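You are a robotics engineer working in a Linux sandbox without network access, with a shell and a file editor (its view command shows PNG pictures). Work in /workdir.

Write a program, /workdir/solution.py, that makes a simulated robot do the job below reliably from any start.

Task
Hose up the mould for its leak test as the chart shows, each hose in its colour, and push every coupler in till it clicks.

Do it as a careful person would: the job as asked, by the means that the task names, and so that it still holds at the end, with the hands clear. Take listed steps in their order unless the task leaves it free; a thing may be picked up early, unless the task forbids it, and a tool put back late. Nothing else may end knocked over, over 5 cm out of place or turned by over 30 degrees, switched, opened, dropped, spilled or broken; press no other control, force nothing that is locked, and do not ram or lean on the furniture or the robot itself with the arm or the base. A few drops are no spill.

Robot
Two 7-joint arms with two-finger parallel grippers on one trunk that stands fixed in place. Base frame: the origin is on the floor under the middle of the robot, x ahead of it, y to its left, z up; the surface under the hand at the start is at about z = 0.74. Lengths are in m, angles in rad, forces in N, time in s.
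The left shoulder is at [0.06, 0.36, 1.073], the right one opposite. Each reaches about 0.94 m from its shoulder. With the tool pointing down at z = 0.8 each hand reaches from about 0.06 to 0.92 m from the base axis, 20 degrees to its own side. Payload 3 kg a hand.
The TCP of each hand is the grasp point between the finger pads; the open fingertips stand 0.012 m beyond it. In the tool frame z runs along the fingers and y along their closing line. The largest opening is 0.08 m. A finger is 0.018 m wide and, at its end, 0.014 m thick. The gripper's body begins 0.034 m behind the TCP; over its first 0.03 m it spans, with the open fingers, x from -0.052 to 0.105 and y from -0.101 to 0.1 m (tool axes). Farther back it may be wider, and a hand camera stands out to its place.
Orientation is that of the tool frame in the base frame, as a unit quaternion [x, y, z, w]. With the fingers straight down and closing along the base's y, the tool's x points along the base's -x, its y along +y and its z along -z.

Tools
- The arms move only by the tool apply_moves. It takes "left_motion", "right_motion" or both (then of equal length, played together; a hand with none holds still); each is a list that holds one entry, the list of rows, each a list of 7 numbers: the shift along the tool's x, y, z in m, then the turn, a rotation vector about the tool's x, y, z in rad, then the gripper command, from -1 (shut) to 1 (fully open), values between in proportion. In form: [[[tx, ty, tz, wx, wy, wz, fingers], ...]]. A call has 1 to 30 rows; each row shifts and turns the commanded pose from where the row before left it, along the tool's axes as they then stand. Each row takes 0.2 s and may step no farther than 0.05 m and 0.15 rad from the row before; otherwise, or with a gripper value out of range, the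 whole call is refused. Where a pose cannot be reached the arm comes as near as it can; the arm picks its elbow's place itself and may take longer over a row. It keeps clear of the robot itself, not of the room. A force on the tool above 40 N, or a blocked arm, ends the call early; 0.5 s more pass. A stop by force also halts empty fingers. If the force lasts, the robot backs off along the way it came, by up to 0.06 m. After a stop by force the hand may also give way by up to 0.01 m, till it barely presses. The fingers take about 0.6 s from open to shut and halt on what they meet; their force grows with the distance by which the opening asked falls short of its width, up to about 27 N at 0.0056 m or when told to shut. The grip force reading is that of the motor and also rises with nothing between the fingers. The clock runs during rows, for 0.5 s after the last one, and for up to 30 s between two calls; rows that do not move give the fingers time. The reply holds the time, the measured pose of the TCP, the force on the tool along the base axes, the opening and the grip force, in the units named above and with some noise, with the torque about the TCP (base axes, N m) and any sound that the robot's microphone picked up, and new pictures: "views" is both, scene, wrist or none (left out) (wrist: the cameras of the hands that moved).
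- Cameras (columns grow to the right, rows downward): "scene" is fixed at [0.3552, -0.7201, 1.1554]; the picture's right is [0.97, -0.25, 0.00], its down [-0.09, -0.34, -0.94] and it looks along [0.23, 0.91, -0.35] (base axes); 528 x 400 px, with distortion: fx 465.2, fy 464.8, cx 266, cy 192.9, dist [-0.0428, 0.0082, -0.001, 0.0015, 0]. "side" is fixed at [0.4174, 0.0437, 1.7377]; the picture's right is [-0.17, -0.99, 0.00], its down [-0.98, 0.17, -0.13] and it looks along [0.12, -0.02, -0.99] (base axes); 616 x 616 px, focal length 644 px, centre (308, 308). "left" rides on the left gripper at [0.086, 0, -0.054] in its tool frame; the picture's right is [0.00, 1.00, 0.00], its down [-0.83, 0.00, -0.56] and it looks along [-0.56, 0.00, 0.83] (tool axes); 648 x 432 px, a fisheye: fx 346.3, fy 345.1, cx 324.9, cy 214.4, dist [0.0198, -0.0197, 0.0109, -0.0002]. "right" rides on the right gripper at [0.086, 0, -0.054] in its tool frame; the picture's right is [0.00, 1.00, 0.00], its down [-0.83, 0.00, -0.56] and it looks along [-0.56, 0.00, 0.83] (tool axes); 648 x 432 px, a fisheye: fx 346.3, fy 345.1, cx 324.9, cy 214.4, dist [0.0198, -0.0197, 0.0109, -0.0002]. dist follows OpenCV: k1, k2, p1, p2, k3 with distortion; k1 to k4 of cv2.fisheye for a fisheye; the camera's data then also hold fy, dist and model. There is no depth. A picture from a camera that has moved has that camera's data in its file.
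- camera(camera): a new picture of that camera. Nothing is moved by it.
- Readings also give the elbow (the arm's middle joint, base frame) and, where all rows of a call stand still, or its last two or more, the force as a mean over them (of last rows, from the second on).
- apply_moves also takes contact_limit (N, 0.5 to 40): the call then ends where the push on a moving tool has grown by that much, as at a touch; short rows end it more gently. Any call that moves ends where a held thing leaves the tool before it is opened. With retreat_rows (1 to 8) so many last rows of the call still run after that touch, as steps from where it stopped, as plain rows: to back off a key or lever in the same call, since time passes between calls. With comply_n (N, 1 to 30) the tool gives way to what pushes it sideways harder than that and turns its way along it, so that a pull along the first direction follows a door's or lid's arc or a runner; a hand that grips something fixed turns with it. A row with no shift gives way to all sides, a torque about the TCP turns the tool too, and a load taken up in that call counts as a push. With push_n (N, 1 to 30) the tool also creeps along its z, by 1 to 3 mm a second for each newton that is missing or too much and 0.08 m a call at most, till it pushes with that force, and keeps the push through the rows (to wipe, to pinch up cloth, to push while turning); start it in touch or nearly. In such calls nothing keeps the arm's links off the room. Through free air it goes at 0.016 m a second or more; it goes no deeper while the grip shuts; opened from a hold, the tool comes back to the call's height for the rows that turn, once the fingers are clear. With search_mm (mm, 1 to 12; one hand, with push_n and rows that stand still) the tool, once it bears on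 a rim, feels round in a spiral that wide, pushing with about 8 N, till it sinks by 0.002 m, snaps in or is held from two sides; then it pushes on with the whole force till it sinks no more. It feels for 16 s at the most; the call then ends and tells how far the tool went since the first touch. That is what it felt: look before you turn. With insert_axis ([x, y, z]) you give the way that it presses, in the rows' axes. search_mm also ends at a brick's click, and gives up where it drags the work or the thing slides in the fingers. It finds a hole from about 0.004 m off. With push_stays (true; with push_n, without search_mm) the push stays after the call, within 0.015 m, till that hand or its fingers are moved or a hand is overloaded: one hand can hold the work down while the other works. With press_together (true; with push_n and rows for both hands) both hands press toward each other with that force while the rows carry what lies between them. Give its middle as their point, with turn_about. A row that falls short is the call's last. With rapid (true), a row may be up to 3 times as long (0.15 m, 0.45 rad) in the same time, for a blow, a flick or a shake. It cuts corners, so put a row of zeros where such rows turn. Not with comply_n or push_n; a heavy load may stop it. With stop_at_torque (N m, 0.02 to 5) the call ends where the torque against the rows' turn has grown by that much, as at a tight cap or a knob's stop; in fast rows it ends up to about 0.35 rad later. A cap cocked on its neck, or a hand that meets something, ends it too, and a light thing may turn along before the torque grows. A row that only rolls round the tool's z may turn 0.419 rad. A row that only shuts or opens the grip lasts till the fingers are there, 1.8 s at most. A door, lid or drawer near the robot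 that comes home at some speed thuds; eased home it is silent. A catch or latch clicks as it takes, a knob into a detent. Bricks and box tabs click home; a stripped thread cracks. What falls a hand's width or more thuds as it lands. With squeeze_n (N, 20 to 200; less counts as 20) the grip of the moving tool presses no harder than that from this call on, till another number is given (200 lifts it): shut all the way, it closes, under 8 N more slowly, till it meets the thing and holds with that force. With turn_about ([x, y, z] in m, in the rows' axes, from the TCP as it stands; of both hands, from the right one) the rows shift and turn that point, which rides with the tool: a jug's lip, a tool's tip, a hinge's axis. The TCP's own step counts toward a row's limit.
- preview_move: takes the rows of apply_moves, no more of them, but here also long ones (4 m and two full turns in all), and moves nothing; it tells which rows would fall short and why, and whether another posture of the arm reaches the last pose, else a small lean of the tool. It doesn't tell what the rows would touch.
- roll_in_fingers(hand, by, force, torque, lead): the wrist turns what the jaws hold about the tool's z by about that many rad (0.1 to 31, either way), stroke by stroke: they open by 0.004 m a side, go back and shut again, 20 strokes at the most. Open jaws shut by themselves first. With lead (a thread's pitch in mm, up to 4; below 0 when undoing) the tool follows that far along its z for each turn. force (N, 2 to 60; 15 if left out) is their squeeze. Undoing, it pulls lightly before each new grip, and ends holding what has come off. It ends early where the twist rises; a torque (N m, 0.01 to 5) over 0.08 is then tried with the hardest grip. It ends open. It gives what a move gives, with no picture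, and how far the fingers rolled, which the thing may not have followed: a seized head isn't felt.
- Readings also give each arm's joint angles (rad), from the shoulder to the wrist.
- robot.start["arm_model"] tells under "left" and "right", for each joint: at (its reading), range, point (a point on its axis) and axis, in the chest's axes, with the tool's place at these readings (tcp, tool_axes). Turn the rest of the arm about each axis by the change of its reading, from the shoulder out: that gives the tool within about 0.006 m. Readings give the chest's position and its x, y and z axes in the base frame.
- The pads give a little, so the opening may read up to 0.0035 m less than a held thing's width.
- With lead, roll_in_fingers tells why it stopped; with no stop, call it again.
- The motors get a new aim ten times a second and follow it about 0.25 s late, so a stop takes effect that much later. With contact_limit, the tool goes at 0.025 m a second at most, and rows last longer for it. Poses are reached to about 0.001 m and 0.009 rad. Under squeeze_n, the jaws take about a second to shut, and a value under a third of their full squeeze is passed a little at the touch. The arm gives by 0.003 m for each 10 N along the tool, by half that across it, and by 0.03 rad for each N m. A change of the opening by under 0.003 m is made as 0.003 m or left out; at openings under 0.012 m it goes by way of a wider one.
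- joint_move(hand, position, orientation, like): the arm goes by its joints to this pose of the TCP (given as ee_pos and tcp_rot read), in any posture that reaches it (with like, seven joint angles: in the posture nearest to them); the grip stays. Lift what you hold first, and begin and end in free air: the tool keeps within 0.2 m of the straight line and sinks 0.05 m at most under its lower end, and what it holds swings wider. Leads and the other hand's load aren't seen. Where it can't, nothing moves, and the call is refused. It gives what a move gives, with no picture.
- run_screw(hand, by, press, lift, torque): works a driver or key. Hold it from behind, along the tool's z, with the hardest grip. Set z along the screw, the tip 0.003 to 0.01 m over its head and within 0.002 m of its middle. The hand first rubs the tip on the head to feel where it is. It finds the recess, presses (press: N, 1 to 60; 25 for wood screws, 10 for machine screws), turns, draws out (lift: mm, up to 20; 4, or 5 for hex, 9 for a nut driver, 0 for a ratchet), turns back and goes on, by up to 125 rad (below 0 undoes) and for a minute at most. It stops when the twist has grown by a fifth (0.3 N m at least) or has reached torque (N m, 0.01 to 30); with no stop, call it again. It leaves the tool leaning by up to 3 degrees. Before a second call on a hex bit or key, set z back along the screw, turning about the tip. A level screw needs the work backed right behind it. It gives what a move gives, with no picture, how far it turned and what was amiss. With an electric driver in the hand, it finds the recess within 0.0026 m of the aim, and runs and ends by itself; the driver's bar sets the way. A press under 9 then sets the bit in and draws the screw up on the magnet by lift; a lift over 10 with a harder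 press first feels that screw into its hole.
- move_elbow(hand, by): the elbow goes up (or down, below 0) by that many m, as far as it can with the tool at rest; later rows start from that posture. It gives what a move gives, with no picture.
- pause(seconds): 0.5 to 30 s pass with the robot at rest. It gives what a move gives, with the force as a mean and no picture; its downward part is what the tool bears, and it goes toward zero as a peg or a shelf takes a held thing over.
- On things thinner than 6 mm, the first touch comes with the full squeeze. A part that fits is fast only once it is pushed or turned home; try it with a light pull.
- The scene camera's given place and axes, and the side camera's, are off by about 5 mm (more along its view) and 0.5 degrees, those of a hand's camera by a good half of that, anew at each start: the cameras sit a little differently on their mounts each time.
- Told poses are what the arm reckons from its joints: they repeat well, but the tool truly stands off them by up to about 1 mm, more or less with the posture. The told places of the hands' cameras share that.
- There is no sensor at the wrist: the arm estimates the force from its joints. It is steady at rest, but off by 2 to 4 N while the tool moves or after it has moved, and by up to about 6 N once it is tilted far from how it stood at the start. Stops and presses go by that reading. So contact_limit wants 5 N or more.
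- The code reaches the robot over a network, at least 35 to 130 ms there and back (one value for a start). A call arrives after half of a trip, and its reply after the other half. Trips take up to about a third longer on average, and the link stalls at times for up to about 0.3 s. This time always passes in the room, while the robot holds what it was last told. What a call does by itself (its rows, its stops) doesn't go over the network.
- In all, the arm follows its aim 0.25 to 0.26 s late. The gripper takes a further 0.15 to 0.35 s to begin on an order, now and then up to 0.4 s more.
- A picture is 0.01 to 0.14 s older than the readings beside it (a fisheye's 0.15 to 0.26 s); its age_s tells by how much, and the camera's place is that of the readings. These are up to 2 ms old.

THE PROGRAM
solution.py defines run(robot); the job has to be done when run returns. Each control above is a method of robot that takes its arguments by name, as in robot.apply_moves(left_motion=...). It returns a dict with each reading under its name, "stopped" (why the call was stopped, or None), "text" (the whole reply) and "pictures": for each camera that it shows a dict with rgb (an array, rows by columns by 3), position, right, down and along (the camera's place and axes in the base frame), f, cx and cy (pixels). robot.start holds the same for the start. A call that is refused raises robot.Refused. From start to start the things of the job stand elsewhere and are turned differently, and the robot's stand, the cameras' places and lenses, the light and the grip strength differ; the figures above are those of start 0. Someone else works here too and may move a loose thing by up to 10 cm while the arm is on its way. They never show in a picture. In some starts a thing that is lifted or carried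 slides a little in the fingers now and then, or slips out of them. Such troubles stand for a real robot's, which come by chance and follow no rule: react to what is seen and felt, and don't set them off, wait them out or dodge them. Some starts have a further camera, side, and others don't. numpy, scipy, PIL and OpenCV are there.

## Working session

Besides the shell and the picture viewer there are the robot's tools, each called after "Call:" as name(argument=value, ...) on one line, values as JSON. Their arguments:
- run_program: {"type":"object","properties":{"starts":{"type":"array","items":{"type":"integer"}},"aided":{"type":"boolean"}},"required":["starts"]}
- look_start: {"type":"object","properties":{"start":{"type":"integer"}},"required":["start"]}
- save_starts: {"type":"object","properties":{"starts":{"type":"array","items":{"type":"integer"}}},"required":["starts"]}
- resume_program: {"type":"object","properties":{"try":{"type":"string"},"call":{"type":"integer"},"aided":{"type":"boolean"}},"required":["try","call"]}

Start 0 reads:
t: 0.0
left_ee_pos: [0.5838, 0.3222, 1.0156]
left_tcp_rot: [-0.001, 1.0, 0.0, 0.0]
left_wrist_force: [0.0, 0.0, 0.0]
left_wrist_torque: [0.0, 0.0, 0.0]
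left_grip_width: 0.08
left_grip_force: 0.0
left_joint angles: [0.096, -0.003, -0.023, 2.224, 0.0, 0.92, 0.075]
left_elbow: [0.141, 0.354, 1.3889]
right_ee_pos: [0.5192, -0.2312, 1.059]
right_tcp_rot: [-0.002, 1.0, 0.0, 0.001]
right_wrist_force: [0.0, 0.0, 0.0]
right_wrist_torque: [0.0, 0.0, 0.0]
right_grip_width: 0.08
right_grip_force: 0.0
right_joint angles: [0.152, -0.199, 0.119, 2.325, 0.026, 1.012, 0.251]
right_elbow: [0.076, -0.3481, 1.3989]
chest position: [0.0001, -0.0001, 1.073]
chest axes: [[1.0, 0.0004, 0.0], [-0.0004, 1.0, 0.0], [0.0, 0.0, 1.0]]
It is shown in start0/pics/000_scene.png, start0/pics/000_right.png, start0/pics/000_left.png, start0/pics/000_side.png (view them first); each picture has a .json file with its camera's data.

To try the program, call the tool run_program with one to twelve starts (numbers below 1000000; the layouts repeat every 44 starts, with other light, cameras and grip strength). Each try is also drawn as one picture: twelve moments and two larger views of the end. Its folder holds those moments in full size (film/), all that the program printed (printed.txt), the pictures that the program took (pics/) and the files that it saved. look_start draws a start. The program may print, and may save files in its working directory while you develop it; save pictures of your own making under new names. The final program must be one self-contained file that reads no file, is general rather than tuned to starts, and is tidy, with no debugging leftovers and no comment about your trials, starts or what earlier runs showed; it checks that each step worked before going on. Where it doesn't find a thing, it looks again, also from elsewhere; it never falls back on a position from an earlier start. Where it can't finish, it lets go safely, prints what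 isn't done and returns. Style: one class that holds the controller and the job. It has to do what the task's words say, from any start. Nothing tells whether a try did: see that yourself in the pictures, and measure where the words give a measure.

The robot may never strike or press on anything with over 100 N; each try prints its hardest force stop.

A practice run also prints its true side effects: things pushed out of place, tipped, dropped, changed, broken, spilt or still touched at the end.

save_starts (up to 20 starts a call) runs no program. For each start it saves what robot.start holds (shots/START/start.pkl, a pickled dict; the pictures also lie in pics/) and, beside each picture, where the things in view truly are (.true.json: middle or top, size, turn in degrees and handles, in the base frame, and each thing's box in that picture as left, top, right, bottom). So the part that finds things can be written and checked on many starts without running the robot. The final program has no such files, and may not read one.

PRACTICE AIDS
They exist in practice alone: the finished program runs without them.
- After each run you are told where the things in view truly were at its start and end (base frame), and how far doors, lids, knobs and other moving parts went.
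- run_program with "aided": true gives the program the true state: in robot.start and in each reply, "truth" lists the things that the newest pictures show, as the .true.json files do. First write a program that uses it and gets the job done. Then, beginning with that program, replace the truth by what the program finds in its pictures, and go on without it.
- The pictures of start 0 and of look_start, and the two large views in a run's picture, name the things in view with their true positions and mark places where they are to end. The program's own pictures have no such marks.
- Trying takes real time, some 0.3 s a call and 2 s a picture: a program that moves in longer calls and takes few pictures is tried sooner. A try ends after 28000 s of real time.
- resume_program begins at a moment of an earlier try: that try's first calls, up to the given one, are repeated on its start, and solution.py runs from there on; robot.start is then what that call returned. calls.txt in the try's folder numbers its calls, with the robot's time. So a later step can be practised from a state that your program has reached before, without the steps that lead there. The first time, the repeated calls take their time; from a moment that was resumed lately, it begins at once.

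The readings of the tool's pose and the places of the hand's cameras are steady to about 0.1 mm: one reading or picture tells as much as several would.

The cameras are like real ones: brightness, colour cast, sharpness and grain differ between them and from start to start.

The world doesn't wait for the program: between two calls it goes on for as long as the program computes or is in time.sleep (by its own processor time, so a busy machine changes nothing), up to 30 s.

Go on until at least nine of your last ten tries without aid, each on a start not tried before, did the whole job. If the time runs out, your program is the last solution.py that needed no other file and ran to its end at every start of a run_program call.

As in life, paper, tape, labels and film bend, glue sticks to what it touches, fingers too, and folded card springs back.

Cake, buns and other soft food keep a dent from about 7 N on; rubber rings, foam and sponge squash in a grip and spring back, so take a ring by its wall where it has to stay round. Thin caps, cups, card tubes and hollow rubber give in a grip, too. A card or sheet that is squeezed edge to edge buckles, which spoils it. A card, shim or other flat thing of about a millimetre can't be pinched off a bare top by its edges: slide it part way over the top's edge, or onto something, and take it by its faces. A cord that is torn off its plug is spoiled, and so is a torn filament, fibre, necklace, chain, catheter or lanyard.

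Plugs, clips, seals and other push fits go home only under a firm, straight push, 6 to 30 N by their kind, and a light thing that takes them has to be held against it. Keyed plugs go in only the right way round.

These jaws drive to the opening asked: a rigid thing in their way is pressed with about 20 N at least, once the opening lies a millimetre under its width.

```bash
cd /workdir; ls -laR . | head -50; for f in start0/pics/*.json; do echo $f; cat $f; echo; done; nproc; free -g; python3 -V
```

```text
.:
total 16
drwxr-xr-x  4 agent agent 4096 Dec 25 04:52 .
drwxr-xr-x 22 root  root  4096 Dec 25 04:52 ..
drwxr-xr-x  2 agent agent 4096 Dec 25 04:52 pics
drwxr-xr-x  3 agent agent 4096 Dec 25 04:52 start0

./pics:
total 8
drwxr-xr-x 2 agent agent 4096 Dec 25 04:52 .
drwxr-xr-x 4 agent agent 4096 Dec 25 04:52 ..

./start0:
total 12
drwxr-xr-x 3 agent agent 4096 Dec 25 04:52 .
drwxr-xr-x 4 agent agent 4096 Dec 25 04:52 ..
drwxr-xr-x 2 agent agent 4096 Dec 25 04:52 pics

./start0/pics:
total 1616
drwxr-xr-x 2 agent agent   4096 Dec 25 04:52 .
drwxr-xr-x 3 agent agent   4096 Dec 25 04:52 ..
-rw-r--r-- 1 agent agent    271 Jan  1  1970 000_left.json
-rw-r--r-- 1 agent agent 390204 Jan  1  1970 000_left.png
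-rw-r--r-- 1 agent agent    274 Jan  1  1970 000_right.json
-rw-r--r-- 1 agent agent 371884 Jan  1  1970 000_right.png
-rw-r--r-- 1 agent agent    276 Jan  1  1970 000_scene.json
-rw-r--r-- 1 agent agent 310574 Jan  1  1970 000_scene.png
-rw-r--r-- 1 agent agent    198 Jan  1  1970 000_side.json
-rw-r--r-- 1 agent agent 549563 Jan  1  1970 000_side.png
start0/pics/000_left.json
{"position": [0.4974, 0.3217, 1.0691], "right": [-0.002, 1.0, 0.0008], "down": [0.8268, 0.0012, 0.5624], "along": [0.5624, 0.0018, -0.8268], "f": 346.3, "cx": 324.9, "cy": 214.4, "fy": 345.1, "dist": [0.0198, -0.0197, 0.0109, -0.0002], "model": "fisheye", "age_s": 0.168}
start0/pics/000_right.json
{"position": [0.4336, -0.2322, 1.1142], "right": [-0.0024, 1.0, -0.0002], "down": [0.8263, 0.0021, 0.5631], "along": [0.5631, 0.0012, -0.8263], "f": 346.3, "cx": 324.9, "cy": 214.4, "fy": 345.1, "dist": [0.0198, -0.0197, 0.0109, -0.0002], "model": "fisheye", "age_s": 0.252}
start0/pics/000_scene.json
{"position": [0.3552, -0.7201, 1.1554], "right": [0.9692, -0.2463, 0.0], "down": [-0.0869, -0.342, -0.9357], "along": [0.2304, 0.9069, -0.3528], "f": 465.2, "cx": 266.0, "cy": 192.9, "fy": 464.8, "dist": [-0.0428, 0.0082, -0.001, 0.0015, 0], "model": "radial", "age_s": 0.039}
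start0/pics/000_side.json
{"position": [0.4174, 0.0437, 1.7377], "right": [-0.1688, -0.9857, 0.0], "down": [-0.9778, 0.1674, -0.1262], "along": [0.1243, -0.0213, -0.992], "f": 643.8, "cx": 308.0, "cy": 308.0, "age_s": 0.024}
2
               total        used        free      shared  buff/cache   available
Mem:               3           0           3           0           0           3
Swap:              0           0           0
Python 3.13.15
```

View /workdir/start0/pics/000_scene.png

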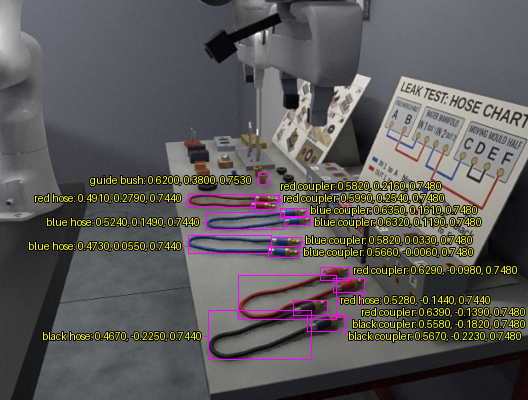

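View /workdir/start0/pics/000_right.png

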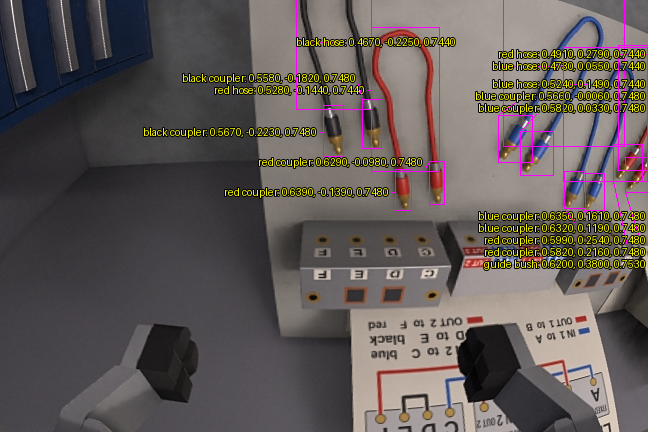

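View /workdir/start0/pics/000_left.png

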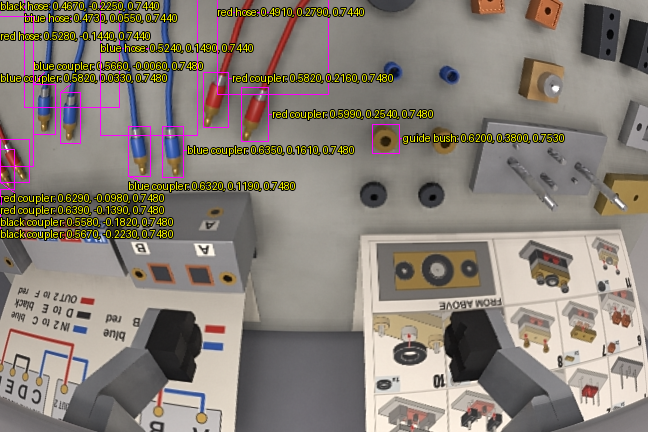

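View /workdir/start0/pics/000_side.png

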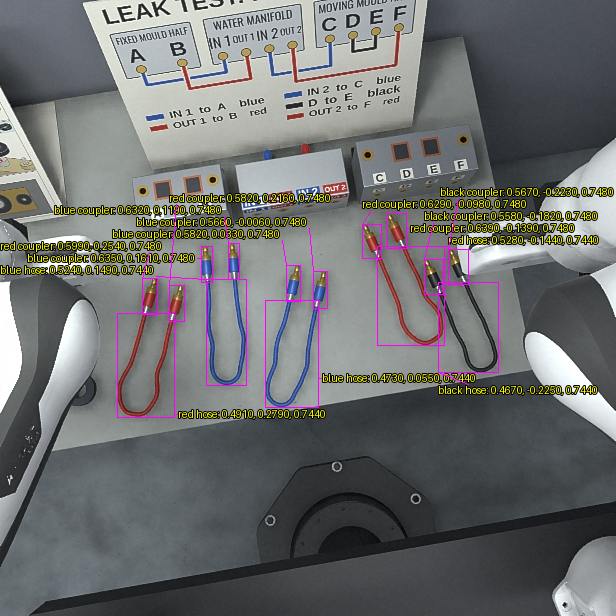

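Call:
save_starts(starts=[0,1,2,3,4,5,6,7,8,9,10,11,12,13,14,15,16,17,18,19])

```text
shots/0: start.pkl, pics/000_scene.true.json, pics/000_right.true.json, pics/000_left.true.json, pics/000_side.true.json
shots/1: start.pkl, pics/000_scene.true.json, pics/000_right.true.json, pics/000_left.true.json, pics/000_side.true.json
shots/2: start.pkl, pics/000_scene.true.json, pics/000_right.true.json, pics/000_left.true.json, pics/000_side.true.json
shots/3: start.pkl, pics/000_scene.true.json, pics/000_right.true.json, pics/000_left.true.json, pics/000_side.true.json
shots/4: start.pkl, pics/000_scene.true.json, pics/000_right.true.json, pics/000_left.true.json, pics/000_side.true.json
shots/5: start.pkl, pics/000_scene.true.json, pics/000_right.true.json, pics/000_left.true.json, pics/000_side.true.json
shots/6: start.pkl, pics/000_scene.true.json, pics/000_right.true.json, pics/000_left.true.json, pics/000_side.true.json
shots/7: start.pkl, pics/000_scene.true.json, pics/000_right.true.json, pics/000_left.true.json, pics/000_side.true.json
shots/8: start.pkl, pics/000_scene.true.json, pics/000_right.true.json, pics/000_left.true.json, pics/000_side.true.json
shots/9: start.pkl, pics/000_scene.true.json, pics/000_right.true.json, pics/000_left.true.json, pics/000_side.true.json
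shots/10: start.pkl, pics/000_scene.true.json, pics/000_right.true.json, pics/000_left.true.json, pics/000_side.true.json
shots/11: start.pkl, pics/000_scene.true.json, pics/000_right.true.json, pics/000_left.true.json, pics/000_side.true.json
shots/12: start.pkl, pics/000_scene.true.json, pics/000_right.true.json, pics/000_left.true.json, pics/000_side.true.json
shots/13: start.pkl, pics/000_scene.true.json, pics/000_right.true.json, pics/000_left.true.json, pics/000_side.true.json
shots/14: start.pkl, pics/000_scene.true.json, pics/000_right.true.json, pics/000_left.true.json, pics/000_side.true.json
shots/15: start.pkl, pics/000_scene.true.json, pics/000_right.true.json, pics/000_left.true.json, pics/000_side.true.json
shots/16: start.pkl, pics/000_scene.true.json, pics/000_right.true.json, pics/000_left.true.json, pics/000_side.true.json
shots/17: start.pkl, pics/000_scene.true.json, pics/000_right.true.json, pics/000_left.true.json, pics/000_side.true.json
shots/18: start.pkl, pics/000_scene.true.json, pics/000_right.true.json, pics/000_left.true.json, pics/000_side.true.json
shots/19: start.pkl, pics/000_scene.true.json, pics/000_right.true.json, pics/000_left.true.json, pics/000_side.true.json
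```

Call:
look_start(start=1)

```text
t: 0.0
left_ee_pos: [0.5563, 0.362, 1.1014]
left_tcp_rot: [-0.001, 1.0, 0.0, 0.0]
left_wrist_force: [0.0, 0.0, 0.0]
left_wrist_torque: [0.0, 0.0, 0.0]
left_grip_width: 0.0799
left_grip_force: 0.3
left_joint angles: [-0.033, -0.175, 0.028, 2.189, 0.005, 1.127, -0.007]
left_elbow: [0.0861, 0.359, 1.3989]
right_ee_pos: [0.5673, -0.1633, 1.0572]
right_tcp_rot: [-0.001, 1.0, 0.0, 0.0]
right_wrist_force: [0.0, 0.0, 0.0]
right_wrist_torque: [0.0, 0.0, 0.0]
right_grip_width: 0.0799
right_grip_force: 0.0
right_joint angles: [0.298, 0.003, 0.072, 2.103, 0.0, 1.037, 0.368]
right_elbow: [0.138, -0.3301, 1.3889]
chest position: [-0.0, -0.0, 1.073]
chest axes: [[1.0, 0.0004, 0.0], [-0.0004, 1.0, 0.0], [0.0, 0.0, 1.0]]
pictures: runs/002_start1/pics/000_scene.png, runs/002_start1/pics/000_right.png, runs/002_start1/pics/000_left.png, runs/002_start1/pics/000_side.png
```

Call:
save_starts(starts=[20,21,22,23,24,25,26,27,28,29,30,31,32,33,34,35,36,37,38,39])

```text
shots/20: start.pkl, pics/000_scene.true.json, pics/000_right.true.json, pics/000_left.true.json, pics/000_side.true.json
shots/21: start.pkl, pics/000_scene.true.json, pics/000_right.true.json, pics/000_left.true.json, pics/000_side.true.json
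shots/22: start.pkl, pics/000_scene.true.json, pics/000_right.true.json, pics/000_left.true.json, pics/000_side.true.json
shots/23: start.pkl, pics/000_scene.true.json, pics/000_right.true.json, pics/000_left.true.json, pics/000_side.true.json
shots/24: start.pkl, pics/000_scene.true.json, pics/000_right.true.json, pics/000_left.true.json, pics/000_side.true.json
shots/25: start.pkl, pics/000_scene.true.json, pics/000_right.true.json, pics/000_left.true.json, pics/000_side.true.json
shots/26: start.pkl, pics/000_scene.true.json, pics/000_right.true.json, pics/000_left.true.json, pics/000_side.true.json
shots/27: start.pkl, pics/000_scene.true.json, pics/000_right.true.json, pics/000_left.true.json, pics/000_side.true.json
shots/28: start.pkl, pics/000_scene.true.json, pics/000_right.true.json, pics/000_left.true.json, pics/000_side.true.json
shots/29: start.pkl, pics/000_scene.true.json, pics/000_right.true.json, pics/000_left.true.json, pics/000_side.true.json
shots/30: start.pkl, pics/000_scene.true.json, pics/000_right.true.json, pics/000_left.true.json, pics/000_side.true.json
shots/31: start.pkl, pics/000_scene.true.json, pics/000_right.true.json, pics/000_left.true.json, pics/000_side.true.json
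shots/32: start.pkl, pics/000_scene.true.json, pics/000_right.true.json, pics/000_left.true.json, pics/000_side.true.json
shots/33: start.pkl, pics/000_scene.true.json, pics/000_right.true.json, pics/000_left.true.json, pics/000_side.true.json
shots/34: start.pkl, pics/000_scene.true.json, pics/000_right.true.json, pics/000_left.true.json, pics/000_side.true.json
shots/35: start.pkl, pics/000_scene.true.json, pics/000_right.true.json, pics/000_left.true.json, pics/000_side.true.json
shots/36: start.pkl, pics/000_scene.true.json, pics/000_right.true.json, pics/000_left.true.json, pics/000_side.true.json
shots/37: start.pkl, pics/000_scene.true.json, pics/000_right.true.json, pics/000_left.true.json, pics/000_side.true.json
shots/38: start.pkl, pics/000_scene.true.json, pics/000_right.true.json, pics/000_left.true.json, pics/000_side.true.json
shots/39: start.pkl, pics/000_scene.true.json, pics/000_right.true.json, pics/000_left.true.json, pics/000_side.true.json
```

Call:
save_starts(starts=[40,41,42,43])

```text
shots/40: start.pkl, pics/000_scene.true.json, pics/000_right.true.json, pics/000_left.true.json, pics/000_side.true.json
shots/41: start.pkl, pics/000_scene.true.json, pics/000_right.true.json, pics/000_left.true.json, pics/000_side.true.json
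shots/42: start.pkl, pics/000_scene.true.json, pics/000_right.true.json, pics/000_left.true.json, pics/000_side.true.json
shots/43: start.pkl, pics/000_scene.true.json, pics/000_right.true.json, pics/000_left.true.json, pics/000_side.true.json
```

```bash
cd /workdir; ls shots/0 shots/0/pics; cat shots/0/pics/000_side.true.json; python3 -c "
import pickle
s=pickle.load(open('shots/0/start.pkl','rb'))
for k,v in s.items():
    if k=='pictures':
        for c,p in v.items(): print(c,{a:(b if a!='rgb' else b.shape) for a,b in p.items()})
    else: print(k,repr(v))
"; pip list 2>/dev/null
```

```text
shots/0:
pics
start.pkl

shots/0/pics:
000_left.json
000_left.png
000_left.true.json
000_right.json
000_right.png
000_right.true.json
000_scene.json
000_scene.png
000_scene.true.json
000_side.json
000_side.png
000_side.true.json
{"time_s": 0.0, "things": [{"name": "blue hose", "centre": [0.473, 0.055, 0.744], "corners": [[0.402, 0.071, 0.743], [0.542, 0.004, 0.748], [0.558, 0.042, 0.748], [0.416, 0.099, 0.743]], "top_z": 0.748, "box": [265, 300, 318, 407]}, {"name": "blue coupler", "centre": [0.582, 0.033, 0.748], "size": [0.016, 0.016, 0.056], "yaw": -112.0, "tilt": 90, "foot_top_z": [0.74, 0.756], "box": [286, 265, 300, 301]}, {"name": "blue coupler", "centre": [0.566, -0.006, 0.748], "size": [0.016, 0.016, 0.056], "yaw": -112.0, "tilt": 90, "foot_top_z": [0.74, 0.756], "box": [313, 271, 327, 308]}, {"name": "blue hose", "centre": [0.524, 0.149, 0.744], "corners": [[0.452, 0.142, 0.743], [0.606, 0.121, 0.748], [0.609, 0.163, 0.748], [0.457, 0.173, 0.743]], "top_z": 0.748, "box": [206, 279, 246, 385]}, {"name": "blue coupler", "centre": [0.635, 0.161, 0.748], "size": [0.016, 0.016, 0.056], "yaw": -94.0, "tilt": 90, "foot_top_z": [0.74, 0.756], "box": [201, 246, 212, 282]}, {"name":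 "blue coupler", "centre": [0.632, 0.119, 0.748], "size": [0.016, 0.016, 0.056], "yaw": -94.0, "tilt": 90, "foot_top_z": [0.74, 0.756], "box": [228, 243, 239, 279]}, {"name": "red hose", "centre": [0.491, 0.279, 0.744], "corners": [[0.426, 0.283, 0.743], [0.558, 0.226, 0.748], [0.575, 0.265, 0.748], [0.436, 0.319, 0.743]], "top_z": 0.748, "box": [117, 313, 174, 417]}, {"name": "red coupler", "centre": [0.599, 0.254, 0.748], "size": [0.016, 0.016, 0.056], "yaw": -114.0, "tilt": 90, "foot_top_z": [0.74, 0.756], "box": [142, 278, 157, 314]}, {"name": "red coupler", "centre": [0.582, 0.216, 0.748], "size": [0.016, 0.016, 0.056], "yaw": -114.0, "tilt": 90, "foot_top_z": [0.74, 0.756], "box": [169, 285, 184, 321]}, {"name": "red hose", "centre": [0.528, -0.144, 0.744], "corners": [[0.46, -0.146, 0.743], [0.473, -0.18, 0.743], [0.613, -0.145, 0.748], [0.603, -0.104, 0.748]], "top_z": 0.748, "box": [377, 246, 444, 345]}, {"name": "red coupler", "centre": [0.629, -0.098, 0.748], "size": [0.016, 0.016, 0.056], "yaw": -76.0, "tilt": 90, "foot_top_z": [0.74, 0.756], "box": [362, 224, 381, 258]}, {"name": "red coupler", "centre": [0.639, -0.139, 0.748], "size": [0.016, 0.016, 0.056], "yaw": -76.0, "tilt": 90, "foot_top_z": [0.74, 0.756], "box": [387, 213, 406, 248]}, {"name": "black hose", "centre": [0.467, -0.225, 0.744], "corners": [[0.406, -0.218, 0.743], [0.411, -0.25, 0.743], [0.542, -0.229, 0.748], [0.532, -0.188, 0.748]], "top_z": 0.748, "box": [438, 282, 498, 372]}, {"name": "black coupler", "centre": [0.558, -0.182, 0.748], "size": [0.016, 0.016, 0.056], "yaw": -77.0, "tilt": 90, "foot_top_z": [0.74, 0.756], "box": [424, 259, 443, 294]}, {"name": "black coupler", "centre": [0.567, -0.223, 0.748], "size": [0.016, 0.016, 0.056], "yaw": -77.0, "tilt": 90, "foot_top_z": [0.74, 0.756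], "box": [448, 249, 468, 284]}, {"name": "guide bush", "centre": [0.62, 0.38, 0.753], "size": [0.024, 0.024, 0.026], "yaw": -90.0, "tilt": 0, "foot_top_z": [0.74, 0.766]}]}stopped None
text 't: 0.0\nleft_ee_pos: [0.5838, 0.3222, 1.0156]\nleft_tcp_rot: [-0.001, 1.0, 0.0, 0.0]\nleft_wrist_force: [0.0, 0.0, 0.0]\nleft_wrist_torque: [0.0, 0.0, 0.0]\nleft_grip_width: 0.08\nleft_grip_force: 0.0\nleft_joint angles: [0.096, -0.003, -0.023, 2.224, 0.0, 0.92, 0.075]\nleft_elbow: [0.141, 0.354, 1.3889]\nright_ee_pos: [0.5192, -0.2312, 1.059]\nright_tcp_rot: [-0.002, 1.0, 0.0, 0.001]\nright_wrist_force: [0.0, 0.0, 0.0]\nright_wrist_torque: [0.0, 0.0, 0.0]\nright_grip_width: 0.08\nright_grip_force: 0.0\nright_joint angles: [0.152, -0.199, 0.119, 2.325, 0.026, 1.012, 0.251]\nright_elbow: [0.076, -0.3481, 1.3989]\nchest position: [0.0001, -0.0001, 1.073]\nchest axes: [[1.0, 0.0004, 0.0], [-0.0004, 1.0, 0.0], [0.0, 0.0, 1.0]]'
t 0.0
left_ee_pos [0.5838, 0.3222, 1.0156]
left_tcp_rot [-0.001, 1.0, 0.0, 0.0]
left_wrist_force [0.0, 0.0, 0.0]
left_wrist_torque [0.0, 0.0, 0.0]
left_grip_width 0.08
left_grip_force 0.0
left_joint angles [0.096, -0.003, -0.023, 2.224, 0.0, 0.92, 0.075]
left_elbow [0.141, 0.354, 1.3889]
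right_ee_pos [0.5192, -0.2312, 1.059]
right_tcp_rot [-0.002, 1.0, 0.0, 0.001]
right_wrist_force [0.0, 0.0, 0.0]
right_wrist_torque [0.0, 0.0, 0.0]
right_grip_width 0.08
right_grip_force 0.0
right_joint angles [0.152, -0.199, 0.119, 2.325, 0.026, 1.012, 0.251]
right_elbow [0.076, -0.3481, 1.3989]
chest position [0.0001, -0.0001, 1.073]
chest axes [[1.0, 0.0004, 0.0], [-0.0004, 1.0, 0.0], [0.0, 0.0, 1.0]]
scene {'position': array([ 0.3552, -0.7201,  1.1554]), 'right': array([ 0.9692, -0.2463,  0.    ]), 'down': array([-0.0869, -0.342 , -0.9357]), 'along': array([ 0.2304,  0.9069, -0.3528]), 'f': 465.2, 'cx': 266.0, 'cy': 192.9, 'fy': 464.8, 'dist': array([-0.0428,  0.0082, -0.001 ,  0.0015,  0.    ]), 'model': 'radial', 'age_s': 0.039, 'rgb': (400, 528, 3)}
right {'position': array([ 0.4336, -0.2322,  1.1142]), 'right': array([-2.4e-03,  1.0e+00, -2.0e-04]), 'down': array([0.8263, 0.0021, 0.5631]), 'along': array([ 0.5631,  0.0012, -0.8263]), 'f': 346.3, 'cx': 324.9, 'cy': 214.4, 'fy': 345.1, 'dist': array([ 0.0198, -0.0197,  0.0109, -0.0002]), 'model': 'fisheye', 'age_s': 0.252, 'rgb': (432, 648, 3)}
left {'position': array([0.4974, 0.3217, 1.0691]), 'right': array([-2.e-03,  1.e+00,  8.e-04]), 'down': array([0.8268, 0.0012, 0.5624]), 'along': array([ 0.5624,  0.0018, -0.8268]), 'f': 346.3, 'cx': 324.9, 'cy': 214.4, 'fy': 345.1, 'dist': array([ 0.0198, -0.0197,  0.0109, -0.0002]), 'model': 'fisheye', 'age_s': 0.168, 'rgb': (432, 648, 3)}
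side {'position': array([0.4174, 0.0437, 1.7377]), 'right': array([-0.1688, -0.9857,  0.    ]), 'down': array([-0.9778,  0.1674, -0.1262]), 'along': array([ 0.1243, -0.0213, -0.992 ]), 'f': 643.8, 'cx': 308.0, 'cy': 308.0, 'age_s': 0.024, 'rgb': (616, 616, 3)}
arm_model {'left': {'at': [0.09547, -0.00314, -0.02321, 2.22372, -0.00052, 0.92014, 0.07435], 'range': [[-2.86234, 2.86234], [-1.72788, 1.72788], [-2.86234, 2.86234], [0.10472, 3.03687], [-2.86234, 2.86234], [-0.57596, 3.12414], [-3.64774, 2.07694]], 'point': [[0.06, 0.36, 0.0], [0.06, 0.36, 0.0], [0.059, 0.3601, 0.316], [0.1413, 0.3541, 0.3163], [0.496, 0.3284, 0.1496], [0.496, 0.3284, 0.1496], [0.5839, 0.3221, 0.0426]], 'axis': [[0.0, 0.0, -1.0], [0.0953, 0.9954, 0.0], [0.0031, -0.0003, -1.0], [0.0723, 0.9974, -0.0001], [-0.7941, 0.0576, 0.6051], [0.0725, 0.9974, 0.0003], [-0.0007, -0.0002, 1.0]], 'slides': [False, False, False, False, False, False, False], 'tcp': [0.5839, 0.3221, -0.0574], 'tool_axes': [[-1.0, -0.0018, -0.0007], [-0.0018, 1.0, 0.0002], [0.0007, 0.0002, -1.0]]}, 'right': {'at': [0.15149, -0.19862, 0.11781, 2.32548, 0.02601, 1.01247, 0.25115], 'range': [[-2.86234, 2.86234], [-1.72788, 1.72788], [-2.86234, 2.86234], [0.10472, 3.03687], [-2.86234, 2.86234], [-0.57596, 3.12414], [-3.64774, 2.07694]], 'point': [[0.06, -0.36, 0.0], [0.06, -0.36, 0.0], [-0.0016, -0.3694, 0.3098], [0.0763, -0.3477, 0.326], [0.4335, -0.2531, 0.1929], [0.4335, -0.2531, 0.1929], [0.5189, -0.2312, 0.086]], 'axis': [[0.0, 0.0, 1.0], [-0.151, 0.9885, 0.0], [-0.1951, -0.0298, 0.9803], [-0.2639, 0.9643, -0.0232], [0.8218, 0.2122, -0.5288], [-0.2507, 0.9681, -0.0011], [0.0014, -0.0008, -1.0]], 'slides': [False, False, False, False, False, False, False], 'tcp': [0.519, -0.2312, -0.014], 'tool_axes': [[-1.0, -0.0022, -0.0014], [-0.0022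, 1.0, -0.0008], [0.0014, -0.0008, -1.0]]}}
```

```bash
cd /workdir; mkdir -p tmp; python3 -c "
import cv2,numpy as np,os
for cam,sz in (('side',(462,462)),('scene',(528,400))):
  for k in range(0,44,12):
    ims=[]
    for s in range(k,k+12):
        p=f'shots/{s}/pics/000_{cam}.png'
        im=cv2.resize(cv2.imread(p),sz,interpolation=cv2.INTER_AREA) if os.path.exists(p) else np.zeros((sz[1],sz[0],3),np.uint8)
        cv2.putText(im,str(s),(5,25),0,0.9,(0,255,255),2)
        ims.append(im)
    cv2.imwrite(f'tmp/m_{cam}_{k}.png',np.vstack([np.hstack(ims[i:i+4]) for i in range(0,12,4)]))
"; ls shots/*/pics/000_side.png | wc -l; python3 -c "import scipy,cv2,numpy,PIL;print(scipy.__version__,cv2.__version__,numpy.__version__,PIL.__version__)"; fc-list | head; find / -name "*.ttf" 2>/dev/null | head
```

```text
44
1.16.1 4.12.0 2.3.5 12.3.0
```

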